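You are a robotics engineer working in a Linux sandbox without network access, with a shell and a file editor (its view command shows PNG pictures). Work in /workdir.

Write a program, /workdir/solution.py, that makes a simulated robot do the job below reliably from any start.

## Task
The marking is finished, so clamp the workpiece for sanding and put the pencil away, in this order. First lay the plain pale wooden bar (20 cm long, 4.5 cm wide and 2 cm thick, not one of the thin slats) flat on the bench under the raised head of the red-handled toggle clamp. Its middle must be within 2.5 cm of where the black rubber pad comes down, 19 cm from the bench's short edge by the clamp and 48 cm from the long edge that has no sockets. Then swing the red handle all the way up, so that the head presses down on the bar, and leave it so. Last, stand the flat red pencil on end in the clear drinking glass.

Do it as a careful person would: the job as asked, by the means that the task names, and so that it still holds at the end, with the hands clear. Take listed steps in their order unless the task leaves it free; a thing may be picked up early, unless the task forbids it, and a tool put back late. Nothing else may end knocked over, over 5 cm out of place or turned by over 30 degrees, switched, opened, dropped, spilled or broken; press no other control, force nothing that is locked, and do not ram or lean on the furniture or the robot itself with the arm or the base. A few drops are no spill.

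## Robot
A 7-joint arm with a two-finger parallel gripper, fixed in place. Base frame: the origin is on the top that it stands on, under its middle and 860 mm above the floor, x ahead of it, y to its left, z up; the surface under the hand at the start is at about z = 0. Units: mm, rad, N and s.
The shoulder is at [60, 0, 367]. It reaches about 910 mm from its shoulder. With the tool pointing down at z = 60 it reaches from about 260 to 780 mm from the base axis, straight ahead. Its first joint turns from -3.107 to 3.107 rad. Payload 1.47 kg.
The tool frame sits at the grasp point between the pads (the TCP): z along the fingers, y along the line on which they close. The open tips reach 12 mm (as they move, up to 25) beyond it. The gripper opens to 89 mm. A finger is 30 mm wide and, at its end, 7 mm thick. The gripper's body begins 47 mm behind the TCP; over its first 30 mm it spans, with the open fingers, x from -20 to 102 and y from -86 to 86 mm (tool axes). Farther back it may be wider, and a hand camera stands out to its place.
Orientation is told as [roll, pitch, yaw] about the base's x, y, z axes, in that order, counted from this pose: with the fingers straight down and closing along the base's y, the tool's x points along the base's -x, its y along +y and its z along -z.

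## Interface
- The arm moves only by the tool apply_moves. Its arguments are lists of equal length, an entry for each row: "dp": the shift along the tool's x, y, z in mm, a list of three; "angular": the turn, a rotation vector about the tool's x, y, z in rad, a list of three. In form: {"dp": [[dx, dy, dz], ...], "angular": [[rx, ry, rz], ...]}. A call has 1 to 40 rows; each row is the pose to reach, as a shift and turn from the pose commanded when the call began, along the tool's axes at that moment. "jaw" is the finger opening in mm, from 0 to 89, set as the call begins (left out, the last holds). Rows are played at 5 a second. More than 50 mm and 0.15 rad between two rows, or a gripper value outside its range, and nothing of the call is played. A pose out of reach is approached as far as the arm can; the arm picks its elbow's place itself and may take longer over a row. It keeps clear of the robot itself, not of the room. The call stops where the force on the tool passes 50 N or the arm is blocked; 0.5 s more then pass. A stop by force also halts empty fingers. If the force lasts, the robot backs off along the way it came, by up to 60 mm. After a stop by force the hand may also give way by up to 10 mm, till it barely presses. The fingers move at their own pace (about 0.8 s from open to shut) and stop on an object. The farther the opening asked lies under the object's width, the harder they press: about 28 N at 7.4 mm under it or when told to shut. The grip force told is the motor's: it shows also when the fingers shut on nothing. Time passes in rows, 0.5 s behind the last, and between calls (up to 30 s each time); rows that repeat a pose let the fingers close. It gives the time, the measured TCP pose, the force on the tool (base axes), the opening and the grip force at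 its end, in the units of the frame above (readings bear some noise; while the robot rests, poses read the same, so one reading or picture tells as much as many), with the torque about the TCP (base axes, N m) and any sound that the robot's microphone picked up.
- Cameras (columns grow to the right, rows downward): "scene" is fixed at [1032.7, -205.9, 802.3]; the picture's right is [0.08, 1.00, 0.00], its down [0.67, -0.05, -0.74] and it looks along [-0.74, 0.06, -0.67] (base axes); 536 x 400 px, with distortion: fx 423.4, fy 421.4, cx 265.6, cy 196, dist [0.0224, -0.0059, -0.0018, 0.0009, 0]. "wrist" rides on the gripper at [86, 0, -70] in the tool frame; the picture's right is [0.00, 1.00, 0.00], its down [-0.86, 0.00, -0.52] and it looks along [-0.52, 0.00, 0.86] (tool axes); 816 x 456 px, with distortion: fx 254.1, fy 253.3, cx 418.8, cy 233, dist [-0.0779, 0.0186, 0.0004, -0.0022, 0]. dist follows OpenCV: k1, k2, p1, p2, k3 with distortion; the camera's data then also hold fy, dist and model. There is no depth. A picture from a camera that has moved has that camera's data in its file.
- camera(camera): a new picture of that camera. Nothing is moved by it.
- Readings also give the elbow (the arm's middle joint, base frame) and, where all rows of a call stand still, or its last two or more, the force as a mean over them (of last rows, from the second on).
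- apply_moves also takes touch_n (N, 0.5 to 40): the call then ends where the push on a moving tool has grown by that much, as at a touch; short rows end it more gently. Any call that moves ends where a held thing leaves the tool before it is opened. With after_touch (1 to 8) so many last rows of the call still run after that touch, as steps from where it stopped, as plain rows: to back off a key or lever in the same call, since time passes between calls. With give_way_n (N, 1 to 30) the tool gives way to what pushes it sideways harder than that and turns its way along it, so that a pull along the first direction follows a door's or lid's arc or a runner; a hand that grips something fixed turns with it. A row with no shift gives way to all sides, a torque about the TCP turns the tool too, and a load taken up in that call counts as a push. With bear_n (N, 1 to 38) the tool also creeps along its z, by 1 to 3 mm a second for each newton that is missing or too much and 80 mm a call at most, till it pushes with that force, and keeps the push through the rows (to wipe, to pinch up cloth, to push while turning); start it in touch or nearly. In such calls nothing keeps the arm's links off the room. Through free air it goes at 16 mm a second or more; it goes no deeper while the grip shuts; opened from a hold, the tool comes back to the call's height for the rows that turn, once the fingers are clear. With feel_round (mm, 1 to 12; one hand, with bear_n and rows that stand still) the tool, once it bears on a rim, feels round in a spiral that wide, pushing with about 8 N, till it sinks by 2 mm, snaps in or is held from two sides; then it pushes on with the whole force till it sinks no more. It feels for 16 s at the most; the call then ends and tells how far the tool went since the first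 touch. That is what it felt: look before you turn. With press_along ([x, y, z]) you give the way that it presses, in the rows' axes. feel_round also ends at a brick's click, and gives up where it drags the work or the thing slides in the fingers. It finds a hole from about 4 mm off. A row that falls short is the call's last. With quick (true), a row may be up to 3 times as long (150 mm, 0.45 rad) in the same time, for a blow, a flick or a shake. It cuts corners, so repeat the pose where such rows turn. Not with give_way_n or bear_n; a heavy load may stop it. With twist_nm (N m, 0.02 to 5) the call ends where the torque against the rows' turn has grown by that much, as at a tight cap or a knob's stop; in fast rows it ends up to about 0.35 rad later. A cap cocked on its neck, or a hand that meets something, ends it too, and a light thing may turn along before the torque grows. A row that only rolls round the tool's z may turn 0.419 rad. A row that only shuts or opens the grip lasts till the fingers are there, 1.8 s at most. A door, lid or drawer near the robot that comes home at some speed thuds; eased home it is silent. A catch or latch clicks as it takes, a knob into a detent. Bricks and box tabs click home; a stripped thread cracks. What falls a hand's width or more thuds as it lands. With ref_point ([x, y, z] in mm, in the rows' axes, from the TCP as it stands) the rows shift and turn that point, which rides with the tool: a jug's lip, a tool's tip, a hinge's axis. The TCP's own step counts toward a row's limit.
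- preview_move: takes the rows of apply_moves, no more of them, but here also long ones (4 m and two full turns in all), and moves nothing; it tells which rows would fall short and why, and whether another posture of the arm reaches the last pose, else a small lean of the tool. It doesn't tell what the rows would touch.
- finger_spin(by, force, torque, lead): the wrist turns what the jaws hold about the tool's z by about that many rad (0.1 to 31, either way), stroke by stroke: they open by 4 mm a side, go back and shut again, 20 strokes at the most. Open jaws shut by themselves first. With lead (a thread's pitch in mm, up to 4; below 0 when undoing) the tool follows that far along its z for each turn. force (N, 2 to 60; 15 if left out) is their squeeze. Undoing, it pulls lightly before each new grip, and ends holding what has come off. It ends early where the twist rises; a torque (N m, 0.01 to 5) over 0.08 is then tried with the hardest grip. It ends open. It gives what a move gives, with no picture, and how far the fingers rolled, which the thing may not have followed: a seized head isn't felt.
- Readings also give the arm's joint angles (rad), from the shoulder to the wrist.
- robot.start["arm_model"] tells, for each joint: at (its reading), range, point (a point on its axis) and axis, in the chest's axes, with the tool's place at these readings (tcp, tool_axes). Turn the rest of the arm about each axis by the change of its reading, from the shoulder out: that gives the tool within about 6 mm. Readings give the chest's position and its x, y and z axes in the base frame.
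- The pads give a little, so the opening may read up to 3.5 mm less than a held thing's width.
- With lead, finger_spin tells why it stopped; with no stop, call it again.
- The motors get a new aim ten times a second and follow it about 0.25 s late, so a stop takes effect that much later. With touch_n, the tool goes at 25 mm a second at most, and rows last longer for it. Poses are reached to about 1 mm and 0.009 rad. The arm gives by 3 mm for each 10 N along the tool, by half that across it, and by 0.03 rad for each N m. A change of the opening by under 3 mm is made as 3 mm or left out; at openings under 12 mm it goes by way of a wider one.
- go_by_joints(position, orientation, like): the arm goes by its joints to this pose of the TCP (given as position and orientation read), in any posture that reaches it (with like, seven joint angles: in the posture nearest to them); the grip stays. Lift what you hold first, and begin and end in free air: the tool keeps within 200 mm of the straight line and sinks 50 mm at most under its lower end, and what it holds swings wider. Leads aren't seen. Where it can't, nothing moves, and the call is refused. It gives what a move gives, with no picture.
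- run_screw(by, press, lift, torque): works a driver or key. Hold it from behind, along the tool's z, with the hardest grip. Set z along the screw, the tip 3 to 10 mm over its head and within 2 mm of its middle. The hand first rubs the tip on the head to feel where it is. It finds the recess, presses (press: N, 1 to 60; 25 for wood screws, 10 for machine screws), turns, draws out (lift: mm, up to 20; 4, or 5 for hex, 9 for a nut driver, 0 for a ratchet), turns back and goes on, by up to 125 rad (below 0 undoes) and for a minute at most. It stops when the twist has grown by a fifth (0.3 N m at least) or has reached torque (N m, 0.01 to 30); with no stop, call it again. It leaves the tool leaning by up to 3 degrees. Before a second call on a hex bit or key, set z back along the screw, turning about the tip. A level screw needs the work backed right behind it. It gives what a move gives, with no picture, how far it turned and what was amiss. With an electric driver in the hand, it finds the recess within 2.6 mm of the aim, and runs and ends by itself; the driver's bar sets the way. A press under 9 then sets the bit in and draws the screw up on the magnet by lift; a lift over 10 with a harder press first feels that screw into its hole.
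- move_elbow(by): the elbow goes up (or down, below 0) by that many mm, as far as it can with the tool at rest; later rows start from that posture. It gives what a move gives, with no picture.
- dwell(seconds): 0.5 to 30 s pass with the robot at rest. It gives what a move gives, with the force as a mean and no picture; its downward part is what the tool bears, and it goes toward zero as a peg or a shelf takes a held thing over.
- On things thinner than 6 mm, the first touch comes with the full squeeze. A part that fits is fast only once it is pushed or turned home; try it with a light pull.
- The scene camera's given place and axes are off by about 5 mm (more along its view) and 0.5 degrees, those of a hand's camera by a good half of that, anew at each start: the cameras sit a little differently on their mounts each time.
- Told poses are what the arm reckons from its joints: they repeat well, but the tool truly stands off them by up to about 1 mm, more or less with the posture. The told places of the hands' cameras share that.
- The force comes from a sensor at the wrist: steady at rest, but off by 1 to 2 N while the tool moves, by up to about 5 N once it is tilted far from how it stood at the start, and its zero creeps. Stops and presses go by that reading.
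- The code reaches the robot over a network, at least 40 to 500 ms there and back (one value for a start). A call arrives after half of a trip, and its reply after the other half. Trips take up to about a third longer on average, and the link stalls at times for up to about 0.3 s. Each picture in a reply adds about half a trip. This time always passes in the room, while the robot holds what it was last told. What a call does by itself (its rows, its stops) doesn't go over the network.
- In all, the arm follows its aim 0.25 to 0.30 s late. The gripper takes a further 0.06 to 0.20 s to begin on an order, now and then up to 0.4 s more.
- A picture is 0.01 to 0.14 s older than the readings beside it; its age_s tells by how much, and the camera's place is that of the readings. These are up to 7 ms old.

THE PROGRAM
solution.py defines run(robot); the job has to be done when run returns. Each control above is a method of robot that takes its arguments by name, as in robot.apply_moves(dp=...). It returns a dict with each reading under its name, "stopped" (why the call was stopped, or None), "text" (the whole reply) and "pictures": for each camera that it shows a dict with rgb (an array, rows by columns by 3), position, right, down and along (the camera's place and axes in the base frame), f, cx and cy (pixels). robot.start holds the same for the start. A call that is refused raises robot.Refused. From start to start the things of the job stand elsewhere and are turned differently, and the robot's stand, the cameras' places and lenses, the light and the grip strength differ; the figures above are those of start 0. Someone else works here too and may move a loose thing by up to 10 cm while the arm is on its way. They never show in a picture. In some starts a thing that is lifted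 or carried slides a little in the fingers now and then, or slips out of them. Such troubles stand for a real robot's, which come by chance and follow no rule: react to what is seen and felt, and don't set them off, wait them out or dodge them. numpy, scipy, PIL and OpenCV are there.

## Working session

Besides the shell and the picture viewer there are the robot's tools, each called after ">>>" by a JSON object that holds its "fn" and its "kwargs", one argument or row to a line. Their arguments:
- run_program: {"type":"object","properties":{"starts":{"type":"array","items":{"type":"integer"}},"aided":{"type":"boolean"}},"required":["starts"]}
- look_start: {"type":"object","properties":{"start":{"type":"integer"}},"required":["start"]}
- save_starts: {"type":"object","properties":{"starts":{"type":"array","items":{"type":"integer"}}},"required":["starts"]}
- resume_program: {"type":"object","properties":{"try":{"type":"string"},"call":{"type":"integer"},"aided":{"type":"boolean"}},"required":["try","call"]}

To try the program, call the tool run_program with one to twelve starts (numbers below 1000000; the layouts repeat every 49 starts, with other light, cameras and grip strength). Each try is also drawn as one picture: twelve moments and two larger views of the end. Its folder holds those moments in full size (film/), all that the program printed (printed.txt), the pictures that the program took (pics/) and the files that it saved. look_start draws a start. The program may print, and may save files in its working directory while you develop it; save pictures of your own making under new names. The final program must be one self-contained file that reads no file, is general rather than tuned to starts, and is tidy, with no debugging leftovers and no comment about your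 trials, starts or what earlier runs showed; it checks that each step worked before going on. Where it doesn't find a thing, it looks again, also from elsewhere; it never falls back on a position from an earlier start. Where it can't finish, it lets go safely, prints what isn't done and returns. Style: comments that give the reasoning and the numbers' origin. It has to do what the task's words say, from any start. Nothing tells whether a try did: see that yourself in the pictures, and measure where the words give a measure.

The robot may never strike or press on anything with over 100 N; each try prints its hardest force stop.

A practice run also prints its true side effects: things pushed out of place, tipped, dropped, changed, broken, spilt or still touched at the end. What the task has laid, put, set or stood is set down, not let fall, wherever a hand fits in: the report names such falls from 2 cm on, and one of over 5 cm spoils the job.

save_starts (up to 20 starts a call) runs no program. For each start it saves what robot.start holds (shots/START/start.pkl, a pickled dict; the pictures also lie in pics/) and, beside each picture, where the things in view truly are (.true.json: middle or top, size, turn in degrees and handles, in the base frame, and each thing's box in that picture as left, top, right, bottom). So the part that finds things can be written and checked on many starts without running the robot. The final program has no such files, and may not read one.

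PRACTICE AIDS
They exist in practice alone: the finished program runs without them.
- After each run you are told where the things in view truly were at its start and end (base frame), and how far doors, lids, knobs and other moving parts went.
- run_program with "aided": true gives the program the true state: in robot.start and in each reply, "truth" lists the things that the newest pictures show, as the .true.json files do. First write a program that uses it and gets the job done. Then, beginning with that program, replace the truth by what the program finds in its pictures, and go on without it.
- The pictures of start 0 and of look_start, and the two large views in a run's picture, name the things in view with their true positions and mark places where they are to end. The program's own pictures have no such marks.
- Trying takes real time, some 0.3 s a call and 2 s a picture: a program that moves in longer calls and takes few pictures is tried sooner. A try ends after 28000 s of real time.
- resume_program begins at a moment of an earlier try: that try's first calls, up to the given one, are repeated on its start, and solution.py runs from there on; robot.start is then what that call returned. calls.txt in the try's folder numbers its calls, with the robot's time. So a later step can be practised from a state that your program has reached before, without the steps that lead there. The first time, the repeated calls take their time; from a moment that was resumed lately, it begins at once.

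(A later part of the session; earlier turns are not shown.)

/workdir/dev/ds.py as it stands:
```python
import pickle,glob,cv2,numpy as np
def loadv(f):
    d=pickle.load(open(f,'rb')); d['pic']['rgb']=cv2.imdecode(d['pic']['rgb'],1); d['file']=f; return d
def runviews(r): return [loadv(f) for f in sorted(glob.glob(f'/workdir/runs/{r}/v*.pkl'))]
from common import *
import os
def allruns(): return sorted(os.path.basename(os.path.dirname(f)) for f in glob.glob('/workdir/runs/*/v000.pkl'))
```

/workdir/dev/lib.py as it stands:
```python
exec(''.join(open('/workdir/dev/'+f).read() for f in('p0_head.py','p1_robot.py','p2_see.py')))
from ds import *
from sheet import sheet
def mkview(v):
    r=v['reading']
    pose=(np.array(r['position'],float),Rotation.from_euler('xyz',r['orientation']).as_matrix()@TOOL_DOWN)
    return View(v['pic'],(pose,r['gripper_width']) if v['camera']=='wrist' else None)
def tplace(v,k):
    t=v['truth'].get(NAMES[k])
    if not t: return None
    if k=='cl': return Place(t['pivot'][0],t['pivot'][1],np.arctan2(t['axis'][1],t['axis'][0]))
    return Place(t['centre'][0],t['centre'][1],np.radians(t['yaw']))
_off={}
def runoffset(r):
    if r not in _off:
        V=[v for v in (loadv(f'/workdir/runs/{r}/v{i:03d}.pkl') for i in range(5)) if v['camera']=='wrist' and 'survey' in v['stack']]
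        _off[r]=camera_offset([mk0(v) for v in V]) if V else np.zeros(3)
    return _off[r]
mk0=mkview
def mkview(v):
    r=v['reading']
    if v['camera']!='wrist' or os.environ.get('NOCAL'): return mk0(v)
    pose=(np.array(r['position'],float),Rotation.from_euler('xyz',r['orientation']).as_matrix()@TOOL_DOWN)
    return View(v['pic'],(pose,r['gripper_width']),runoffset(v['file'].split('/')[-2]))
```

```bash
cd /workdir; sed -n 1,380p dev/p3_job.py
```

```text
# ------------------------------------------------------------------------------------- the job

# Openings leave about 10 mm a side: three times the most that a measured place is off by.
BAR_OPENING, PENCIL_OPENING, HANDLE_OPENING = 66.0, 34.0, 50.0
OVER_RIM = 130.0  # a height for the pencil's end that clears the rim even with its point and a slide
RIM_GAP = 5.0  # how far the pencil is left to tip onto the rim: just over the cameras' error
WIDTHS = {"bar": BAR_WIDTH, "pencil": PENCIL_WIDTH}
CAMERA_IN_TOOL = np.array([86.0, 0.0, -70.0])
LOOSE_THINGS = ("bar", "pencil", "glass")
SHOVE = 130.0  # how far round its last place a thing is looked for: someone may move it by 10 cm

# A grip on a lying thing: the tool's yaw over the thing's, how far from its middle the finger's
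# lowest part is (toward the camera's side), and the tool's lean. At the edge of the arm's reach
# the fingers may also come down askew, by twist, and turn the thing square as they shut.
Grip = namedtuple("Grip", "flip offset lean twist", defaults=[0.0])


def squared(place, grip):
    """Where a thing lies once the fingers have shut on it."""
    along = place.yaw + grip.flip
    x, y, _ = middle(place) + grip.offset * (heading(along) - heading(along + grip.twist))
    return Place(x, y, place.yaw + grip.twist)


def opening_for(width, grip):
    """An opening with 10 mm to spare on each side, also where the 30 mm wide fingers stand askew."""
    return min(89.0, (width + 20 + 24 * abs(np.sin(grip.twist))) / np.cos(grip.twist))


def grip_pose(place, grip, opening, height):
    """The pose for a grip, with the lowest finger corner at this height."""
    yaw = place.yaw + grip.flip
    axes = tool_axes(yaw, grip.lean)
    lowest = axes @ (-FINGER_HALF_WIDTH * np.sign(grip.lean), 0, tip_reach(opening))
    return middle(place) + grip.offset * heading(yaw) + height * UP - lowest, axes


def approach_path(place, grip, opening):
    """Down to a grip from 110 mm up, where the camera has the whole thing in view."""
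    return [grip_pose(squared(place, grip), grip, opening, height) for height in (110, 75, 40, 20, 0)]


def carry_path(start, grip, route, height):
    """Poses that carry the bar level, this high over the bench, along a route of places."""
    places = [start]
    for place in route:
        count = int(max(apart(places[-1], place) / 35, abs(place.yaw - places[-1].yaw) / 0.25)) + 1
        places += [Place(*p) for p in np.linspace(places[-1], place, count + 1)[1:]]
    return [grip_pose(place, grip, BAR_WIDTH, 1 + height) for place in places]


def in_tool(pose, points):
    return (points - pose[0]) @ pose[1]


def bar_balls(place, pose):
    """Tool-frame balls that fill the bar, which lies at place when the tool is at pose."""
    radius = BAR_HEIGHT / 2
    x, y = BAR_LENGTH / 2 - radius, BAR_WIDTH / 2 - radius
    ends = [in_tool(pose, to_base(place, [(-x, side, radius), (x, side, radius)])) for side in (-y, y)]
    return np.concatenate([rod_balls(start, end, radius, 11) for start, end in ends])


def pencil_balls(held):
    """Tool-frame balls that fill a held pencil; its point may be at the free end."""
    end, direction = held_line(held)
    return rod_balls(end - PENCIL_RED * direction, end + (PENCIL_POINT - 5) * direction, 5.0, 10)


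def load_middles(path, load):
    return placed(load, *map(np.array, zip(*path)))[..., :3].mean(-2)


def pencil_as_gripped(grip):
    return Held(PENCIL_RED / 2 - grip.offset, grip.lean)


def pencil_path(held, stations):
    """Poses that carry the pencil through stations: its middle's x and y, its free end's height,
    and that end's yaw and dip."""
    states = [np.array(stations[0], float)]
    for station in stations[1:]:
        change = station - states[-1]
        count = int(max(np.hypot(*change[:2]) / 35, np.abs(change[3:]).max() / 0.25)) + 1
        states += list(np.linspace(states[-1], station, count + 1)[1:])
    end, direction = held_line(held)
    path = []
    for x, y, height, yaw, dip in states:
        axes = tool_axes(yaw, held.tilt - dip)
        centre = np.array([x, y, height + PENCIL_RED / 2 * np.sin(dip)])
        path.append((centre - axes @ (end - PENCIL_RED / 2 * direction), axes))
    return path


class Job:
    def __init__(self, robot):
        self.robot = robot
        self.arm = Arm(robot)
        self.clamp = None
        self.handle = HANDLE_DOWN
        self.lever_touched = False  # since its angle was last seen
        self.places = dict.fromkeys(LOOSE_THINGS)  # as last seen
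        self.leads = {name: [] for name in LOOSE_THINGS}  # other places where a thing may be
        self.felt = {name: [] for name in WIDTHS}  # blocks for what a finger met beside a thing
        self.in_hand = None      # how the pencil is held
        self.sight_error = None  # by how much the camera misjudges that
        self.taken_at = None     # the pose in which the pencil was gripped
        self.pencil_stands = False
        self.surveys = 0
        self.camera_offset = np.zeros(3)

    # ---- what is known

    def blocks(self, *without):
        """All that the arm has to keep clear of, but for the named things."""
        if self.clamp is None:
            # Till the bench is known, stay above the tallest tool on it (220 mm).
            return STAND + [box(Place(0, 0, 0), (-2000, -2000, 0), (2000, 2000, 230))]
        bar, pencil, glass = (self.places[name] for name in ("bar", "pencil", "glass"))
        things = {"head": head_blocks(self.clamp, self.handle),
                  "handle": handle_blocks(self.clamp, self.handle)}
        if bar:
            things["bar"] = [Block(bar, BAR_LENGTH / 2, BAR_WIDTH / 2, 0.0, BAR_HEIGHT, 0.0)]
        if pencil and not self.in_hand:
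            things["pencil"] = [Block(pencil, PENCIL_RED / 2 + 5, PENCIL_WIDTH / 2, 0.0, PENCIL_HEIGHT, 0.0)]
        if glass:
            top = GLASS_FLOOR + PENCIL_RED + PENCIL_POINT if self.pencil_stands else GLASS_HEIGHT
            things["glass"] = [cylinder(glass.x, glass.y, GLASS_RADIUS + 1, top)]
        loose = [block for name, some in things.items() if name not in without for block in some]
        return STAND + [box(self.clamp, *corners) for corners in FITTINGS] + sum(self.felt.values(), loose)

    def open_bench(self, name, centre, radius):
        """The spots round a point at which a loose thing can lie: on the bench, not in a fitting."""
        spots = spots_round(centre, radius, KINDS[name].step)
        u, v, _ = to_local(self.clamp, np.insert(spots, 2, 0, 1)).T
        free = (u > SHORT_EDGE) & (v > LONG_EDGE) & (v < 250)  # the back board begins at 250
        for low, high in FITTINGS:
            free &= (u < low[0]) | (u > high[0]) | (v < low[1]) | (v > high[1])
        return spots[free]

    def fall_risk(self, middles):
        """A cost for carrying a thing's middle along these points.

        What slips may bounce about as far as it falls, and beyond the bench's edge it is lost."""
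        u, v, height = to_local(self.clamp, middles).T
        inside = np.minimum(u - SHORT_EDGE, v - LONG_EDGE)
        return float((0.5 * np.clip(1 - inside / (40 + height), 0, 3) + height / 800).sum())

    def bar_in_place(self):
        # The task allows 25 mm. Half of that is asked for at first, so that a second measurement,
        # once the clamp is shut, doesn't contradict the first.
        bar, allowed = self.places["bar"], 21.0 if self.clamp_is_shut() else 12.0
        return bool(bar) and np.linalg.norm(to_local(self.clamp, middle(bar)) - PAD_SPOT) < allowed

    def clamp_is_shut(self):
        # The lever snaps home from about 12 degrees short of its stop, so it can't rest nearer.
        return self.handle > HANDLE_UP - np.radians(9)

    def undone(self):
        done = {"laying the bar under the clamp": self.clamp is not None and self.bar_in_place(),
                "shutting the clamp": self.clamp_is_shut(),
                "standing the pencil in the glass": self.pencil_stands}
        return [name for name, is_done in done.items() if not is_done]

    # ---- looking

    def look(self, camera="wrist"):
        picture = self.robot.camera(camera=camera)["pictures"][camera]
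        hand = (self.arm.pose, self.arm.opening) if camera == "wrist" else None
        return View(picture, hand, self.camera_offset)

    def follow(self, name, view):
        """Where a thing is now that was seen a moment ago, or None."""
        last = self.places[name]
        place = last and recognise(name, view, self.open_bench(name, middle(last), SHOVE), known=last)
        # Both ends look alike: keep the sense that the plans were made for.
        return place and place._replace(yaw=last.yaw + wrap(place.yaw - last.yaw, np.pi))

    def survey(self):
        """Pictures of all the bench in reach, from high up; each round looks from other places.

        With the hand turned aside, the picture's long way takes in the stand's foot too."""
        bearings, radius, aside = [((-1.0, 0.0, 1.0), 400, 0.0), ((-1.4, -0.5, 0.4, 1.3), 400, np.pi / 2),
                                   ((-1.4, -0.5, 0.5, 1.4), 470, 0.0)][self.surveys % 3]
        self.surveys += 1
        views = []
        for bearing in bearings[::-1] if self.arm.pose[0][1] > 0 else bearings:
            # With the tool leaning by 30 degrees, the hand camera looks straight down.
            position = self.arm.model.shoulder * (1, 1, 0) + radius * heading(bearing) + 380 * UP
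            options = [Option(0.0, [(position, tool_axes(bearing + way * aside, np.radians(30)))], None)
                       for way in (1, -1)]
            try:
                self.arm.begin(options, self.blocks())
            except NoWay:
                continue
            views.append(self.look())
            # With the arm at either side, the fixed camera sees what the arm hid at the other.
            if bearing in (bearings[0], bearings[-1]):
                views.append(self.look("scene"))
        return views

    def note_leads(self, name, views):
        centre = to_base(self.clamp, (330, -150, 0))  # the middle of the bench's free half
        self.leads[name] = leads(name, views, self.open_bench(name, centre, 700.0))
        self.places[name] = self.leads[name].pop(0) if self.leads[name] else None

    def look_down_on(self, point, height, unlike=None):
        """A picture from about straight above a point; with unlike, with the hand turned from that view."""
        blocks, options = self.blocks(), []
        outward = heading(np.arctan2(*(point - self.arm.model.shoulder)[1::-1]))
        for yaw, lean, out, higher in itertools.product(np.arange(12) * np.pi / 6, (15, 30), (0, 70, -70), (0, 60)):
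            axes = tool_axes(yaw, np.radians(lean))
            eye = point * (1, 1, 0) + out * outward + (height + higher) * UP
            path = [(eye - axes @ CAMERA_IN_TOOL, axes)]
            # The less the tool leans, the farther from the fingers is the point in the picture.
            cost = lean / 20 + abs(out) / 50 + higher / 60 + path_crowding(path, self.arm.opening, blocks, self.arm.load)
            if unlike:
                cost += 1.5 * (1 + axes[:, 1] @ unlike.hand[0][1][:, 1])
            options.append(Option(cost, path, None))
        self.arm.begin(options, blocks)
        return self.look()

    def see_close(self, name, guess):
        """A view from above a guessed place, and where it shows the thing (or None)."""
        for _ in range(2):
            view = self.look_down_on(middle(guess), 330)
            place = recognise(name, view, self.open_bench(name, middle(guess), SHOVE))
            if place is None or apart(place, guess) < 60:
                break
            guess = place
        return view, place

    def locate(self, name):
        """Make sure of a thing's place from close by; search the bench if it isn't there."""
        for searches_left in (2, 1, 0):
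            for guess in filter(None, [self.places[name]] + self.leads[name]):
                try:
                    view, place = self.see_close(name, guess)
                except NoWay:
                    continue
                if place:
                    if name in self.felt and apart(place, guess) > 20:
                        self.felt[name] = []
                    self.places[name], self.leads[name] = place, []
                    return view
            if searches_left:
                self.note_leads(name, self.survey())
        raise Retry(f"the {name} isn't seen")

    def measure_glass(self):
        """Two pictures with the hand turned half round, so that the camera's tilt error evens out."""
        first = self.locate("glass")
        second = self.look_down_on(middle(self.places["glass"]) + 50 * first.hand[0][1][:, 1], 330, unlike=first)
        place = self.follow("glass", second)
        if place:
            self.places["glass"] = halfway(place, self.places["glass"]) if apart(place, self.places["glass"]) < 15 else place
        return first, second

    def inspect_clamp(self):
        """See how the lever stands and where the bar lies."""
        view = self.look_down_on(to_base(self.clamp, (0, -25, 0)), 320)
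        if self.lever_touched:
            angle = handle_angle(view, self.clamp)
            if angle is None:
                raise Retry("the clamp's lever isn't seen")
            self.handle, self.lever_touched = angle, False
        place = self.follow("bar", view)
        if place:
            self.places["bar"] = place
        else:
            self.locate("bar")

    def measure_clamp(self, guess):
        """The clamp's place from two pictures with the hand turned half round, or None."""
        view, places = None, []
        for _ in range(2):
            view = self.look_down_on(middle(guess), 330, unlike=view)
            guess = recognise("clamp", view, spots_round(middle(guess), 60.0, KINDS["clamp"].step))
            if guess is None:
                return None
            places.append(guess)
        return halfway(*places)

    def find_things(self):
        self.arm.set_jaw(89)
        views = self.survey()
        if not any(view.hand for view in views):
            raise Retry("no viewpoint is in reach")
        self.camera_offset = self.camera_offset + camera_offset([view for view in views if view.hand])
        for guess in leads("clamp", views, spots_round(self.arm.model.shoulder, 950.0, KINDS["clamp"].step)):
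            try:
                self.clamp = self.measure_clamp(guess)
            except NoWay:
                continue
            if self.clamp:
                break
        else:
            raise Retry("the clamp isn't seen")
        for name in LOOSE_THINGS:
            self.note_leads(name, views)

    # ---- handling

    def back_off(self, *without):
        """Draw the hand up or back into free air, whichever way is clearer."""
        pose, blocks = self.arm.pose, self.blocks(*without)
        inward = -heading(np.arctan2(*(pose[0] - self.arm.model.shoulder)[1::-1]))
        ways = []
        for direction in (UP, -pose[1][:, 2], UP - pose[1][:, 2], UP + 0.4 * inward, UP - 0.4 * inward):
            path = between(pose, shifted(pose, 110 * direction / np.linalg.norm(direction)), 8)
            hand = np.r_[palm_balls(self.arm.opening), finger_balls(self.arm.opening)]
            gaps = clearance(placed(hand, *map(np.array, zip(*path))), blocks)
            ways.append((float(np.minimum(gaps, 25).sum()) + 10 * direction[2] / np.linalg.norm(direction), path))
        for _, path in sorted(ways, key=lambda way: -way[0]):
            if path[-1][0][2] > pose[0][2] and self.arm.reaches(path):
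                self.arm.move(path[-1], step=15.0)
                return

    def pick(self, name, options):
        """Grip a lying thing by the best of the options, looking again on the way down."""
        planned, width = self.places[name], WIDTHS[name]
        option = self.arm.begin(options, self.blocks())
        grip = option.choice[0]
        opening = opening_for(width, grip)
        self.arm.set_jaw(opening)
        # The second look is from just above the thing, so that a late shove is still noticed.
        for height in (110, 45):
            self.arm.must_move(grip_pose(squared(self.places[name], grip), grip, opening, height), step=15.0)
            seen = self.follow(name, self.look())
            along, across, _ = to_local(planned, middle(seen or planned))
            if seen is None or abs(along) > 20 or abs(across) > 12 or abs(seen.yaw - planned.yaw) > 0.12:
                self.places[name] = seen or planned
                raise Retry(f"the {name} isn't where it was")
            # From this low its sides are seen better than from above, but its ends worse.
            self.places[name] = Place(*to_base(seen, (-along, 0, 0))[:2], seen.yaw)
        place = squared(self.places[name], grip)
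        self.arm.must_move(grip_pose(place, grip, opening, 28), step=10.0)
        # Feel for the bench, or for a slat (5 mm) that lies close beside the thing. The pencil is
        # too thin to be gripped from a slat's top, unless it lies on that slat.
        contact = grip_pose(place, grip, opening, 0)[0][2]
        self.arm.feel_down(contact - 3, 3.0)
        landed = self.arm.pose[0][2] - contact
        if landed > (3.0 if name == "pencil" and not self.felt[name] else 9.0):
            x, y, _ = grip_pose(place, grip._replace(lean=0.0), opening, 0)[0]
            self.felt[name].append(Block(Place(x, y, place.yaw), 5.0, opening / 2 + 7, 0.0, landed, 0.0))
            raise Retry(f"a finger met something beside the {name}")
        # The tips come forward as they shut; leave them 1 mm of air on top of that.
        rise = tip_drop(width, grip.lean) - tip_drop(opening, grip.lean) + 1.0
        self.arm.move(shifted(self.arm.pose, rise * UP))
        self.arm.set_jaw(0)
        self.places[name] = place
        view = self.look()
        seen = self.follow(name, view)
        if not self.holds(width) or (seen and apart(seen, place) > 25):
            self.arm.set_jaw(opening)
            raise Retry(f"the fingers didn't close on the {name} as planned")
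        return option.choice, view

    def holds(self, width):
        # The pads give, so the opening reads up to 3.5 mm under the width.
        return -4.5 < self.arm.opening - width < 3

    def put_down(self):
        """Set what the hand holds on whatever is under it, and let go."""
        if self.arm.load is not None and self.arm.opening > 4:
            lowest = over_bench(placed(self.arm.load, *self.arm.pose))
            try:
                self.arm.feel_down(self.arm.pose[0][2] - lowest - 10, 4.0)
            except Retry:
                pass
        self.arm.set_jaw(min(89.0, max(self.arm.opening + 20, PENCIL_OPENING)))
        self.arm.load = self.in_hand = None

    # ---- the bar

    def bar_options(self, grips, spots, entries):
        """Grips on the bar, each with its best ways to lie crosswise at one of the spots.

        Spots, and the entries from which they are come to, are (u, v) in the clamp's frame."""
        lying, options = self.places["bar"], []
```

```bash
cd /workdir; sed -n 380,760p dev/p3_job.py; cat dev/p9_log.py dev/build.sh
```

```text
        lying, options = self.places["bar"], []
        blocks, firm = self.blocks("bar"), self.blocks("bar", "pencil")
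        crosswise = lying.yaw + wrap(self.clamp.yaw - lying.yaw, np.pi)
        for flip, (offset, lean, twist), spot, half_turns in itertools.product((0.0, np.pi), grips, spots, (0, 1, -1)):
            grip = Grip(flip, offset, np.radians(lean), np.radians(twist))
            bar, opening = squared(lying, grip), opening_for(BAR_WIDTH, grip)
            goal = Place(*to_base(self.clamp, (*spot, 0))[:2], crosswise + half_turns * np.pi)
            down = approach_path(lying, grip, opening)
            load = bar_balls(bar, grip_pose(bar, grip, BAR_WIDTH, 1))
            laid = grip_pose(goal, grip, BAR_WIDTH, 1)
            # A finger may land on the pencil, which only makes the grip shallower.
            cost = (path_crowding(down, opening, firm) + min(path_crowding(down, opening, blocks), 2.0)
                    + path_crowding([laid, backed(laid, 40)], BAR_OPENING, firm)
                    + path_crowding([laid], BAR_WIDTH, blocks, load)
                    + abs(lean) / 25 + abs(offset) / 15 + abs(twist) / 5 + 0.5 * abs(goal.yaw - bar.yaw))
            if not np.isfinite(cost):
                continue
            routes = []
            for u, v in entries:
                entry = Place(*to_base(self.clamp, (spot[0] + u, spot[1] + v, 0))[:2], goal.yaw)
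                halfway = (np.array(bar) + entry) / 2
                detours = halfway + 130 * heading(self.clamp.yaw + np.arange(4) * np.pi / 2)
                routes += [[entry]] + [[Place(*detour), entry] for detour in detours]
            # Low is safe: should the bar slip, it hardly falls. Over the glass is the last resort.
            ways = []
            for height, dislike in ((18, 0.0), (30, 0.3), (125, 4.0)):
                if ways and min(way.cost for way in ways) < cost + dislike + 0.8:
                    break
                for route in routes:
                    path = carry_path(bar, grip, route, height) + carry_path(route[-1], grip, [goal], min(height, 30))
                    length = sum(apart(a, b) for a, b in zip([bar] + route, route + [goal]))
                    risk = path_crowding(path[1:], BAR_WIDTH, blocks, load) + self.fall_risk(load_middles(path, load))
                    ways.append(Option(cost + dislike + length / 500 + risk, down + path + [laid], (grip, path)))
            options += sorted(ways, key=lambda way: way.cost)[:6]
        return options

    def bar_to_clamp(self):
        """The head comes down on the bar's middle, so the hand takes it near an end and leans away,
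        which keeps the box on its back off the raised head. And since that head hangs over the
        spot, the bar comes in level: from the front, a corner or lengthwise."""
        return self.bar_options(((74, -18, 0), (78, -10, 0), (82, 0, 0), (-80, 42, 0)),
                                [PAD_SPOT[:2]], ((0, -55), (50, -40), (-50, -40), (125, -5), (-125, -5)))

    def bar_to_open_bench(self):
        """Any grip will do to bring the bar to a spot where it can be taken anew."""
        here = to_local(self.clamp, middle(self.places["bar"]))[:2]
        spots = [spot for spot in ((150, -100), (200, -200), (300, -120), (60, -250), (320, -300))
                 if np.linalg.norm(here - spot) > 60]
        grips = [*itertools.product((0, -35, 35, -70, 70, -88), (0, 25), [0]),
                 *itertools.product((0, -60), [40], (-22, 22))]
        options = self.bar_options(grips, spots, [(0, 0)])
        pad = to_base(self.clamp, PAD_SPOT)
        return [o._replace(cost=o.cost + np.linalg.norm(o.path[-1][0] - pad) / 100) for o in options]

    def lay_bar(self):
        # The glass is the one loose thing that is tall enough to be knocked over in passing.
        self.locate("glass")
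        self.locate("bar")
        if self.bar_in_place():
            return
        try:
            (grip, path), _ = self.pick("bar", self.bar_to_clamp())
        except NoWay:
            (grip, path), _ = self.pick("bar", self.bar_to_open_bench())
        gripped, expected = self.arm.pose, grip_pose(self.places["bar"], grip, BAR_WIDTH, 1)
        self.arm.load = bar_balls(self.places["bar"], gripped)
        higher = (gripped[0][2] - expected[0][2]) * UP
        path = [shifted(pose, higher) for pose in path]
        try:
            self.arm.must_move((np.r_[gripped[0][:2], path[0][0][2]], gripped[1]), step=6.0)
            # Anything that the bar brushes ends the move.
            self.arm.must_move(*path[1:], step=20.0, touch_n=8.0)
            if not self.holds(BAR_WIDTH):
                raise Retry("the bar has slipped")
        finally:
            (x, y, _), = load_middles([self.arm.pose], self.arm.load)
            self.places["bar"] = Place(x, y, np.arctan2(*self.arm.pose[1][1::-1, 0]))
            self.put_down()
        self.back_off("bar")

    # ---- the clamp

    def swing_options(self):
        """Grips on the red handle, each with its arc up round the pivot.

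        The closing line keeps its place on the handle (rolled round it by `roll`). The hand may
        turn about that line as the handle rises, since the pads let it."""
        frame = turn(UP, self.clamp.yaw)
        blocks = self.blocks("head", "handle")
        angles = np.linspace(self.handle, HANDLE_UP, int((HANDLE_UP - self.handle) / 0.06) + 2)
        options = []
        for radius, roll, steep, lag, flip in itertools.product(
                (100, 80), np.radians((0, -20, 20, -38, 38)), np.radians((-15, 10, 35, 55)),
                np.radians((0, 20, 40, 55)), (1, -1)):
            path = []
            for angle in angles:
                # steep: how far the fingers point down along the handle instead of square to it
                pitch = steep + lag * (angle - HANDLE_DOWN) / (HANDLE_UP - HANDLE_DOWN)
                axes = frame @ turn((1, 0, 0), angle) @ turn((0, 1, 0), roll) @ turn((1, 0, 0), -pitch) \
                    @ tool_axes(flip * np.pi / 2)
                # The handle lies 8 mm beyond the TCP, which is 17 mm in from the tips.
                path.append((to_base(self.clamp, lever_point(angle, radius)) - 8 * axes[:, 2], axes))
            way_in, way_out = [backed(path[0], d) for d in (80, 40)], [backed(path[-1], d) for d in (40, 80)]
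            cost = (1.5 * abs(roll) + 0.8 * lag + 0.4 * abs(steep) + (100 - radius) / 60
                    + path_crowding(way_in + path[::3] + way_out, HANDLE_OPENING, blocks)
                    + path_crowding(way_in + path[:1], HANDLE_OPENING, head_blocks(self.clamp, self.handle))
                    + path_crowding(path[-1:] + way_out, HANDLE_OPENING, head_blocks(self.clamp, HANDLE_UP)))
            options.append(Option(cost, way_in + path[::3] + path[-1:] + way_out, path))
        return options

    def shut_clamp(self):
        self.inspect_clamp()
        if not self.bar_in_place() or self.clamp_is_shut():
            return
        self.arm.set_jaw(HANDLE_OPENING)
        arc = self.arm.begin(self.swing_options(), self.blocks()).choice
        self.lever_touched = True
        try:
            self.arm.must_move(backed(arc[0], 40), step=15.0)
            self.arm.must_move(arc[0], step=5.0, touch_n=6.0)
            self.arm.set_jaw(0)
            if not 10 < self.arm.opening < 30:
                raise Retry("the fingers didn't close on the handle")
            self.arm.move(*arc[1:])
            self.handle = HANDLE_UP
        finally:
            self.arm.set_jaw(HANDLE_OPENING)
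            self.arm.move(backed(self.arm.pose, 80), step=15.0)

    def open_clamp(self):
        """Take back a clamping that missed the bar's middle.

        The toggle holds harder than the pads' friction, so shut fingers push the handle over."""
        blocks, options = self.blocks("head", "handle"), []
        for yaw, lean in itertools.product(np.arange(8) * np.pi / 4, np.radians((0, 25, 45))):
            axes = tool_axes(self.clamp.yaw + yaw, lean)
            # 22 mm are half the handle, half a finger and a little air at the handle's lower stop.
            arc = [(to_base(self.clamp, lever_point(angle, 100, 22)) - tip_reach(0) * axes[:, 2], axes)
                   for angle in np.linspace(self.handle + 0.15, HANDLE_DOWN, 20)]
            way_in, way_out = [backed(arc[0], 70), arc[0]], backed(arc[-1], 70)
            cost = (lean + 0.5 * abs(np.sin(yaw)) + path_crowding(way_in, 0.0, self.blocks())
                    + path_crowding(arc[::4] + [arc[-1], way_out], 0.0, blocks))
            options.append(Option(cost, way_in + arc[4::5] + [way_out], arc))
        self.arm.set_jaw(0)
        arc = self.arm.begin(options, self.blocks()).choice
        self.lever_touched = True
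        self.arm.must_move(arc[0], step=8.0, touch_n=6.0)
        self.arm.move(*arc[1:])
        self.handle = HANDLE_DOWN
        self.arm.move(backed(self.arm.pose, 70), step=15.0)
        self.arm.set_jaw(HANDLE_OPENING)

    # ---- the pencil

    def standing_pose(self, in_hand, stance, height, gap=17.0):
        """The pose that has the red part's free end at this height in the glass.

        The stance is the hand's yaw and the pencil's lean away from the hand. Standing on the
        floor, the pencil would be this gap short of the rim on that side."""
        (end, _), (yaw, lean) = held_line(in_hand), stance
        axes = tool_axes(yaw, in_hand.tilt + lean - np.pi / 2)
        foot = GLASS_MOUTH - PENCIL_HEIGHT / 2 - gap - (GLASS_HEIGHT - GLASS_FLOOR) * np.tan(lean)
        return middle(self.places["glass"]) - foot * heading(yaw) + height * UP - axes @ end, axes

    def standing_options(self, in_hand):
        """The pencil leans by 5 degrees like the glass's wall, or by more if the arm needs that.

        Each way begins 80 mm short of the glass, where the camera has the whole rim in view."""
        glass, load, options = self.places["glass"], pencil_balls(in_hand), []
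        rim = [cylinder(*(middle(glass) + GLASS_RADIUS * way)[:2], 1.0, GLASS_HEIGHT)
               for way in heading(np.arange(16) * np.pi / 8)]
        blocks = self.blocks("glass", "pencil") + rim
        for yaw, (lean, dislike) in itertools.product(np.arange(24) * np.pi / 12, ((5, 0.0), (20, 4.0))):
            stance = (yaw, np.radians(lean))
            path = [shifted(self.standing_pose(in_hand, stance, height), 80 * heading(yaw)) for height in (145, 115)]
            path += [self.standing_pose(in_hand, stance, height) for height in (OVER_RIM, 95, 55)]
            path += [self.standing_pose(in_hand, stance, GLASS_FLOOR, RIM_GAP)]
            path += [backed(path[-1], 35), backed(path[-1], 70)]
            cost = (dislike + path_crowding(path, PENCIL_OPENING, blocks) + path_crowding(path[:2], PENCIL_WIDTH, blocks, load)
                    + self.fall_risk(load_middles(path[:2], load)))
            options.append(Option(cost, path, stance))
        return options

    def low_routes(self):
        """Ways into the glass for the gripped pencil, such that it never has far to fall before:
        flat and just over the bench to some spot, where it is turned upright, and so to the glass."""
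        (here,), load = load_middles([self.arm.pose], self.arm.load), self.arm.load
        yaw = np.arctan2(*self.arm.pose[1][1::-1, 0])
        glass, blocks, options = middle(self.places["glass"]), self.blocks(), []
        spots = [here, *(here + 90 * heading(np.arange(4) * np.pi / 2)), *(glass + 170 * heading(np.arange(8) * np.pi / 4))]
        for way_in, _ in self.arm.rank(self.standing_options(self.in_hand), self.blocks("glass"))[:14]:
            (beside,), dip = load_middles(way_in.path[1:2], load), np.pi / 2 - way_in.choice[1]
            short_way = wrap(way_in.choice[0] - yaw)
            turns = [short_way] + [short_way - np.sign(short_way) * 2 * np.pi] * int(abs(short_way) > 1.8)
            for spot, change, (flat, upright) in itertools.product(spots, turns, ((0, 0.4), (0.6, 1))):
                carry = pencil_path(self.in_hand, [(*here[:2], 25, yaw, 0), (*spot[:2], 25, yaw + flat * change, 0),
                                                   (*spot[:2], 30, yaw + upright * change, dip),
                                                   (*beside[:2], 30, yaw + change, dip)])
                cost = way_in.cost + path_crowding(carry[1:], PENCIL_WIDTH, blocks, load) + self.fall_risk(load_middles(carry, load))
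                options.append(Option(cost, carry + way_in.path[1:], (way_in.choice, carry + way_in.path[1:2])))
        return options

    def pencil_options(self):
        """Grips near either end with a leaning tool, so that the hand needn't lie level over the
        glass. From 35 degrees on, the hand camera also sees the pencil's free end."""
        pencil, blocks, options = self.places["pencil"], self.blocks("pencil"), []
        for lean in (35, 45, 55):
            in_hand = pencil_as_gripped(Grip(0.0, -48.0, np.radians(lean)))
            standing = self.arm.rank(self.standing_options(in_hand), blocks)
            for flip, offset, twist in itertools.product((0.0, np.pi), (-48.0, -38.0), (0, -25, 25, -50, 50)):
                grip = Grip(flip, offset, np.radians(lean), np.radians(twist))
                opening = opening_for(PENCIL_WIDTH, grip)
                path = approach_path(pencil, grip, opening)
                swept = [to_base(squared(pencil, grip._replace(twist=part * grip.twist)), [(-70, 0, 4), (70, 0, 4)])
                         for part in (0.3, 0.6, 1.0)]
                swept = np.concatenate([rod_balls(*ends, 7.0, 8) for ends in swept])
                cost = (path_crowding(path, opening, blocks) + (lean - 35) / 20 + (offset + 48) / 10
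                        + (standing[0][0].cost if standing else np.inf))
                if twist:
                    cost += 2 + abs(twist) / 15 + float(crowding(clearance(swept, blocks)))
                options.append(Option(cost, path, (grip,)))
        return options

    def check_pencil_in_hand(self, view):
        """It may have slid or turned between the pads. If the picture doesn't tell, touch will."""
        if not self.holds(PENCIL_WIDTH):
            raise Retry("the pencil has slipped")
        seen = pencil_in_hand(view, self.in_hand)
        if seen:
            self.in_hand = Held(*(seen - self.sight_error))
            self.arm.load = pencil_balls(self.in_hand)

    def take_pencil(self):
        self.locate("pencil")
        (grip,), view = self.pick("pencil", self.pencil_options())
        self.in_hand, self.taken_at = pencil_as_gripped(grip), self.arm.pose
        # While it lies on the bench, its seat is known better than the camera can tell.
        self.sight_error = np.subtract(pencil_in_hand(view, self.in_hand) or self.in_hand, self.in_hand)
        self.arm.load = pencil_balls(self.in_hand)

    def carry_pencil(self):
        """Lift it and bring it upright to just short of the glass, low if the arm can. Gives the stance."""
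        route = self.arm.best_from_here(self.low_routes(), self.blocks())
        self.arm.must_move(shifted(self.arm.pose, 20 * UP), step=5.0)
        if route is None:
            self.arm.must_move(shifted(self.arm.pose, 60 * UP), step=15.0)
            return self.travel_to_glass()
        stance, path = route.choice
        self.arm.must_move(*path, step=20.0)
        return stance

    def travel_to_glass(self):
        way_in = self.arm.begin(self.standing_options(self.in_hand), self.blocks())
        self.arm.must_move(way_in.path[1], step=10.0)
        return way_in.choice

    def stand_pencil(self):
        # A pencil that has slipped from the hand may have landed in the glass.
        self.pencil_stands = pencil_in_glass(self.measure_glass(), self.places["glass"])
        if self.pencil_stands:
            return
        self.take_pencil()
        stance = self.carry_pencil()
        view = self.look()
        self.check_pencil_in_hand(view)
        # This slanted view is only good for telling whether the glass has been moved.
        seen = self.follow("glass", view)
        if seen is None or apart(seen, self.places["glass"]) > 15:
            self.measure_glass()
            stance = self.travel_to_glass()
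        self.lower_pencil(stance)
        self.arm.set_jaw(PENCIL_OPENING)
        self.arm.load = self.in_hand = self.places["pencil"] = None
        self.pencil_stands = True
        self.arm.move(backed(self.arm.pose, 70), step=8.0)
        views = self.look(), self.look_down_on(middle(self.places["glass"]), 400)
        self.places["glass"] = self.follow("glass", views[1]) or self.places["glass"]
        self.pencil_stands = pencil_in_glass(views, self.places["glass"])

    def lower_pencil(self, stance):
        """From just short of the glass, over its rim and down till the pencil stands on its floor."""
        aim = self.standing_pose(self.in_hand, stance, OVER_RIM)
        self.arm.must_move(shifted(aim, 70 * heading(stance[0])), aim, step=10.0)
        self.check_pencil_in_hand(self.look())
        aim = self.standing_pose(self.in_hand, stance, OVER_RIM)
        self.arm.must_move(aim, step=10.0)
        # Slowly, and only as far as a first touch, which would be on the rim if the aim is off.
        inside = self.standing_pose(self.in_hand, stance, GLASS_FLOOR + 25)[0][2]
        met_rim = self.arm.feel_down(inside, 3.0) and self.arm.pose[0][2] > inside + 15
        if not met_rim:
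            # Glass is slippery: only close to the wall does the pencil stay steep once it is let go.
            self.arm.move(self.standing_pose(self.in_hand, stance, GLASS_FLOOR + 25, RIM_GAP), step=2.0, touch_n=2.5)
        if met_rim or not self.arm.feel_down(inside - 42, 3.0):
            self.arm.must_move((np.r_[self.arm.pose[0][:2], aim[0][2]], aim[1]), step=6.0)
            raise Retry("the pencil didn't find the glass's floor")

    def put_pencil_back(self):
        """Lay it where it was taken from, which is known to be free and in reach."""
        path = [shifted(self.taken_at, height * UP) for height in (110, 50)]
        self.arm.begin([Option(0.0, path, None)], self.blocks())
        self.arm.must_move(path[-1], step=10.0, touch_n=3.0)
        self.put_down()

    # ---- the order of things

    def next_step(self):
        if self.clamp is None:
            return self.find_things
        if self.lever_touched:
            return self.inspect_clamp
        if not self.bar_in_place():
            return self.open_clamp if self.handle > HANDLE_DOWN else self.lay_bar
        if not self.clamp_is_shut():
            return self.shut_clamp
        if not self.pencil_stands:
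            return self.stand_pencil
        return None

    def recover(self):
        """After a mishap: empty the hand and get it into free air."""
        if self.in_hand and self.holds(PENCIL_WIDTH):
            self.put_pencil_back()
        if self.in_hand:
            # The arm stops when a thing leaves the hand, so it has fallen about here.
            (x, y, _), = load_middles([self.arm.pose], self.arm.load)
            self.places["pencil"] = Place(x, y, 0.0)
            self.arm.load = self.in_hand = None
            self.arm.set_jaw(PENCIL_OPENING)
        if self.clamp and self.arm.pose[0][2] < 130:
            self.back_off("bar", "pencil")

    def let_go(self):
        """End safely: by the usual way if that works, else by setting down what is held on the spot."""
            return self.recover()
            self.put_down()
            self.back_off("bar", "pencil")

    def work(self):
        attempts, shaken = Counter(), False
        while (step := self.recover if shaken else self.next_step()):
            attempts[step] += 1
            if attempts[step] > (30 if shaken else 9):
                raise GiveUp(f"{step.__name__} didn't succeed")
            # What has failed twice is tried with other viewpoints and grips.
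            self.arm.variety = 2.0 if attempts[step] > 2 else 0.0
            try:
                step()
                shaken = False
            except (Retry, self.robot.Refused) as trouble:
                print(f"{step.__name__}: {trouble}")
                shaken = True


def run(robot):
    job = Job(robot)
    try:
        job.work()
    except Exception as trouble:  # whatever it was, the hand isn't left holding or touching anything
        print(f"Giving up: {trouble}")
        job.let_go()
    print("Not done: " + ", ".join(job.undone()) if job.undone() else "The job is done.")


import pickle as _pk, time as _tm, sys as _sys
_run=run
TR=globals().get('TR',{})
class _Spy:
    def __init__(s,r):
        s._r=r; s.start=r.start; s.Refused=r.Refused; s.n=0; s.k=0; s.last=r.start; s.peak=0
        for t in r.start.get('truth',[]) or []: TR[t['name']]=t
        _pk.dump({k:v for k,v in r.start.items() if k!='pictures'},open('start.pkl','wb'))
    def __getattr__(s,n):
        f=getattr(s._r,n)
        def g(**k):
            s.k+=1
            st=[];fr=_sys._getframe(1)
            while fr:
                if fr.f_code.co_filename==g.__code__.co_filename: st.append(fr.f_code.co_name)
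                fr=fr.f_back
            st='/'.join(x for x in st[::-1] if x not in('run','work','must_move','move','<module>'))
            try: o=f(**k)
            except s.Refused as e: print(f'  #{s.k} {st} {n} REFUSED {e}'); raise
            for t in o.get('truth',[]) or []: TR[t['name']]=t
            if n=='camera':
                p=dict(o['pictures'][k['camera']]); p['rgb']=cv2.imencode('.png',np.ascontiguousarray(p['rgb']))[1]
                _pk.dump(dict(pic=p,camera=k['camera'],reading={a:b for a,b in s.last.items() if a not in('pictures','truth','arm_model')},truth=dict(TR),seen=[t['name'] for t in o.get('truth',[]) or []],stack=st,call=s.k),open(f'v{s.n:03d}.pkl','wb')); print(f'  #{s.k} {st} PIC v{s.n:03d} {k["camera"]}'); s.n+=1
            elif n=='preview_move':
                if 'would fall short' in o: print(f'  #{s.k} {st} PREVIEW',o['text'])
            else:
                s.last=o
                print(f'  #{s.k} {st} {n[:5]} t={o["t"]} p={o["position"]} F={o["contact_force"]} w={o["gripper_width"]} q={np.round(o["joint angles"],1).tolist()}',('like '+str(np.round(k['like'],1).tolist())) if 'like' in k and np.abs(np.array(k['like'])-o['joint angles']).max()>.2 else '',(o['stopped'] or '')[:70],*[l for l in o['text'].split('\n') if 'sound' in l or 'hear' in l])
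            return o
        return g
def run(robot):
    import io,contextlib
    t=_tm.process_time(); buf=io.StringIO()
    try:
        with contextlib.redirect_stdout(buf): _run(_Spy(robot))
    finally:
        _pk.dump(TR,open('end.pkl','wb')); open('log.txt','w').write(buf.getvalue())
        print('\n'.join(l[:200] for l in buf.getvalue().split('\n') if l and (not l.startswith('  ') or 'REFUSED' in l))[-900:]); print('cpu',round(_tm.process_time()-t))
#!/bin/bash
# build.sh truth | log | final
cd /workdir/dev
case $1 in
truth) cat p0_head.py p1_robot.py p2_truth.py p3_job.py p9_log.py;;
log) cat p0_head.py p1_robot.py p2_see.py p3_job.py p9_log.py;;
final) cat p0_head.py p1_robot.py p2_see.py p3_job.py;;
esac > ../solution.py
```

```bash
cd /workdir; cut -c1-170 runs/020_start14/log.txt | grep -v "PREVIEW" | sed -n 1,110p | grep -E "PIC|^[a-z]" ; echo; cut -c1-170 runs/020_start27/log.txt | grep -E "PIC|^[a-z]" | head -50; cat dev/t_draw.py; cat dev/t_see.py
```

```text
  #4 find_things/survey/look PIC v000 wrist
  #5 find_things/survey/look PIC v001 scene
  #8 find_things/survey/look PIC v002 wrist
  #12 find_things/survey/look PIC v003 wrist
  #13 find_things/survey/look PIC v004 scene
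  #16 find_things/measure_clamp/look_down_on/look PIC v005 wrist
  #20 find_things/measure_clamp/look_down_on/look PIC v006 wrist
  #24 lay_bar/locate/see_close/look_down_on/look PIC v007 wrist
  #27 lay_bar/locate/see_close/look_down_on/look PIC v008 wrist
  #32 lay_bar/pick/look PIC v009 wrist
  #34 lay_bar/pick/look PIC v010 wrist
lay_bar: the bar isn't where it was
  #39 lay_bar/locate/see_close/look_down_on/look PIC v011 wrist
  #42 lay_bar/locate/see_close/look_down_on/look PIC v012 wrist
  #47 lay_bar/pick/look PIC v013 wrist
  #49 lay_bar/pick/look PIC v014 wrist
lay_bar: the bar isn't where it was
  #54 lay_bar/locate/see_close/look_down_on/look PIC v015 wrist
  #57 lay_bar/locate/see_close/look_down_on/look PIC v016 wrist
  #62 lay_bar/pick/look PIC v017 wrist
  #64 lay_bar/pick/look PIC v018 wrist
lay_bar: the bar isn't where it was
  #69 lay_bar/locate/see_close/look_down_on/look PIC v019 wrist
  #73 lay_bar/locate/see_close/look_down_on/look PIC v020 wrist
  #78 lay_bar/pick/look PIC v021 wrist
  #80 lay_bar/pick/look PIC v022 wrist
  #85 lay_bar/pick/look PIC v023 wrist
  #94 shut_clamp/inspect_clamp/look_down_on/look PIC v024 wrist
  #107 inspect_clamp/look_down_on/look PIC v025 wrist
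  #111 stand_pencil/measure_glass/locate/see_close/look_down_on/look PIC v026 wrist
  #115 stand_pencil/measure_glass/look_down_on/look PIC v027 wrist

  #4 find_things/survey/look PIC v000 wrist
  #5 find_things/survey/look PIC v001 scene
  #8 find_things/survey/look PIC v002 wrist
  #12 find_things/survey/look PIC v003 wrist
  #13 find_things/survey/look PIC v004 scene
  #17 find_things/measure_clamp/look_down_on/look PIC v005 wrist
  #21 find_things/measure_clamp/look_down_on/look PIC v006 wrist
  #26 lay_bar/locate/see_close/look_down_on/look PIC v007 wrist
  #29 lay_bar/locate/see_close/look_down_on/look PIC v008 wrist
  #35 lay_bar/pick/look PIC v009 wrist
  #37 lay_bar/pick/look PIC v010 wrist
  #42 lay_bar/pick/look PIC v011 wrist
  #52 shut_clamp/inspect_clamp/look_down_on/look PIC v012 wrist
  #65 inspect_clamp/look_down_on/look PIC v013 wrist
  #69 stand_pencil/measure_glass/locate/see_close/look_down_on/look PIC v014 wrist
  #72 stand_pencil/measure_glass/look_down_on/look PIC v015 wrist
  #77 stand_pencil/take_pencil/locate/see_close/look_down_on/look PIC v016 wrist
  #79 stand_pencil/take_pencil/locate/see_close/look_down_on/look PIC v017 wrist
  #81 stand_pencil/take_pencil/locate/see_close/look_down_on/look PIC v018 wrist
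  #83 stand_pencil/take_pencil/locate/survey/look PIC v019 wrist
  #84 stand_pencil/take_pencil/locate/survey/look PIC v020 scene
  #87 stand_pencil/take_pencil/locate/survey/look PIC v021 wrist
  #90 stand_pencil/take_pencil/locate/survey/look PIC v022 wrist
  #93 stand_pencil/take_pencil/locate/survey/look PIC v023 wrist
  #94 stand_pencil/take_pencil/locate/survey/look PIC v024 scene
  #96 stand_pencil/take_pencil/locate/see_close/look_down_on/look PIC v025 wrist
  #103 stand_pencil/take_pencil/pick/look PIC v026 wrist
  #105 stand_pencil/take_pencil/pick/look PIC v027 wrist
  #110 stand_pencil/take_pencil/pick/look PIC v028 wrist
  #115 stand_pencil/look PIC v029 wrist
  #117 stand_pencil/lower_pencil/look PIC v030 wrist
  #125 stand_pencil/look PIC v031 wrist
  #128 stand_pencil/look_down_on/look PIC v032 wrist
# t_draw.py RUN NAME i j k : draws truth (green) and the best sightings (red, blue) ; prints scores
import sys
from lib import *
run,name=sys.argv[1:3]; k=dict(bar='bar',pencil='pen',glass='gl',clamp='cl')[name]
L,W,H=dict(bar=(200,45,19),pencil=(145,14,4),glass=(78,78,92),clamp=(50,70,3))[name]
ims=[]
for i in map(int,sys.argv[3:]):
    v=loadv(f'/workdir/runs/{run}/v{i:03d}.pkl'); view=mkview(v); p=tplace(v,k)
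    f=sightings(name,view,spots_round(np.array(p)+(17,-23,0),130,KINDS[name].step))
    sc=functools.partial(KINDS[name].score,view)
    kn=climb(sc,climb(sc,p,4.0)[1],2.0)
    print(i,v['stack'][-40:],'at truth',round(kn[0],2),to_local(p,middle(kn[1]))[:2].round(1),'|',[(round(s,2),to_local(p,middle(q))[:2].round().tolist(),round(np.degrees(wrap(q.yaw-p.yaw,np.pi)))) for s,q in f[:3]])
    pic=v['pic']; lens=np.array([[pic["f"],0,pic["cx"]],[0,pic.get("fy",pic["f"]),pic["cy"]],[0,0,1]]); ideal=lens+[[0,0,40],[0,0,40],[0,0,0]]
    size=(pic['rgb'].shape[1]+80,pic['rgb'].shape[0]+80)
    im=cv2.remap(pic['rgb'][...,::-1].copy(),*cv2.initUndistortRectifyMap(lens,np.array(pic['dist'],float),None,ideal,size,cv2.CV_32FC1),cv2.INTER_LINEAR)
    c=view.pixels(middle(p)+H*UP); S=4
    M=np.array([[S,0,320-S*c[0]],[0,S,320-S*c[1]]],float)
    if v['camera']=='wrist':
        S=2.5*np.linalg.norm(view.position-middle(p))/330; M=np.array([[S,0,320-S*c[0]],[0,S,320-S*c[1]]],float)
    im=cv2.warpAffine(im,M,(640,640),flags=cv2.INTER_CUBIC)
    for q,col in [(p,(0,255,0))]+[(x[1],cc) for x,cc in zip(f,[(0,0,255)])]:
        P=view.pixels(to_base(q,[(-L/2,-W/2,H),(L/2,-W/2,H),(L/2,W/2,H),(-L/2,W/2,H)]))@M[:,:2].T+M[:,2]
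        for x in P: cv2.circle(im,tuple(x.round().astype(int)),3,col,1)
    cv2.putText(im,str(i),(5,20),0,.7,(0,255,255),2); ims.append(im)
while len(ims)%2 and len(ims)>1: ims.append(np.zeros_like(ims[0]))
cv2.imwrite('/workdir/dev/a.png',np.vstack([np.hstack(ims[i:i+2]) for i in range(0,len(ims),2)]))
import sys,time
from lib import *
name=sys.argv[1]; k=dict(bar='bar',pencil='pen',glass='gl',clamp='cl')[name]
rows=[]
for r in [r for r in allruns() if r[:3] not in('009','010','011','012') and r[:3]>=os.environ.get('FROM','0')]:
    V=runviews(r)
    for i,v in enumerate(V):
        st=v['stack']
        if 'survey' in st or v['camera']!='wrist': continue
        p=tplace(v,k)
        if p is None or NAMES[k] not in v['seen']: continue
        t=v['truth'][NAMES[k]]
        if name=='pencil' and (t['tilt']>3 or t['centre'][2]>10): continue
        if name=='clamp' and t['now']>5: continue
        z=v['reading']['position'][2]; dist=np.linalg.norm(np.array(v['pic']['position'][:2])-p[:2])
        if 'pick' in st:
            if dict(bar='lay_bar',pencil='take_pencil').get(name,'xx') not in st: continue
            w='pick110' if z>105 else 'pick45' if z>52 else 'pick0'
        elif 'look_down_on' in st and dist<110: w='inspect' if 'inspect_clamp' in st else 'top'
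        elif name=='glass' and st in('stand_pencil/look',): w='slant'
        else: continue
        view=mkview(v); f=sightings(name,view,spots_round(np.array(p)+(17,-23,0),130 if name!='clamp' else 60,KINDS[name].step))
        good=[x for x in f if apart(x[1],p)<15]; bad=[x for x in f if apart(x[1],p)>25]
        e=to_local(p,middle(good[0][1]))[:2] if good else (np.nan,np.nan)
        et=((middle(good[0][1])-middle(p))@turn(UP,np.arctan2(*view.hand[0][1][1::-1,1])-np.pi/2))[:2] if good else (np.nan,np.nan)
        rows.append((w,r,i,good[0][0] if good else 0,bad[0][0] if bad else 0,*e,np.degrees(wrap(good[0][1].yaw-p.yaw,np.pi)) if good and name!='glass' else 0,*et))
pickle.dump(rows,open(f'/tmp/see_{name}.pkl','wb'))
for w in sorted({x[0] for x in rows}):
    R=[x for x in rows if x[0]==w]; A=np.array([x[3:] for x in R],float)
    print(name,w,len(R),'true',np.percentile(A[:,0],[0,10,50]).round(2),'false',np.percentile(A[:,1],[50,90,100]).round(2),'rms',np.sqrt(np.nanmean(A[:,2:5]**2,0)).round(1),'max',np.nanmax(np.abs(A[:,2:5]),0).round(1),'toolbias',np.nanmean(A[:,5:7],0).round(1))
    print('   worst',[(x[1][2:],x[2],round(float(x[3]),2),round(float(x[4]),2)) for x in sorted(R,key=lambda x:x[3]-x[4])[:5]])
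```

```bash
cd /workdir/dev; OMP_NUM_THREADS=1 python3 t_draw.py 020_start14 bar 13 14 17 18; cat t_moved.py | head -30
```

```text
13 lay_bar/pick/look at truth 0.62 [-1.1  1.5] | [(0.62, [-1.0, 2.0], 1), (0.62, [-1.0, 2.0], 0), (0.53, [-84.0, 76.0], -84)]
14 lay_bar/pick/look at truth 0.43 [2.4 2.6] | [(0.56, [22.0, -2.0], -2), (0.52, [-76.0, 5.0], -4), (0.46, [-85.0, -20.0], -30)]
17 lay_bar/pick/look at truth 0.62 [-1.2  1. ] | [(0.62, [-1.0, 2.0], 0), (0.51, [-86.0, 76.0], -85), (0.5, [-64.0, 1.0], 1)]
18 lay_bar/pick/look at truth 0.42 [3.6 0.6] | [(0.57, [24.0, -1.0], -1), (0.55, [-90.0, -36.0], -28), (0.52, [-76.0, 5.0], -4)]
import sys
from ds import *
for r in allruns():
    if r[:3]<sys.argv[1]: continue
    last={}; out=[]; ps=''
    for i,f in enumerate(sorted(glob.glob(f'/workdir/runs/{r}/v*.pkl'))):
        v=pickle.load(open(f,'rb'))
        for k in sys.argv[2:]:
            t=v['truth'].get(NAMES[k])
            if not t: continue
            if k in last and np.hypot(*np.subtract(t['centre'],last[k]['centre'])[:2])>1.5 and (k in('gl','tm') or 'pick/look' in v['stack']):
                out.append(f"{k} v{i} {v['stack'][-28:]} d={np.subtract(t['centre'],last[k]['centre']).tolist()} dyaw={t['yaw']-last[k]['yaw']}")
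            last[k]=t
    if out: print(r,*out,sep='\n    ')
```

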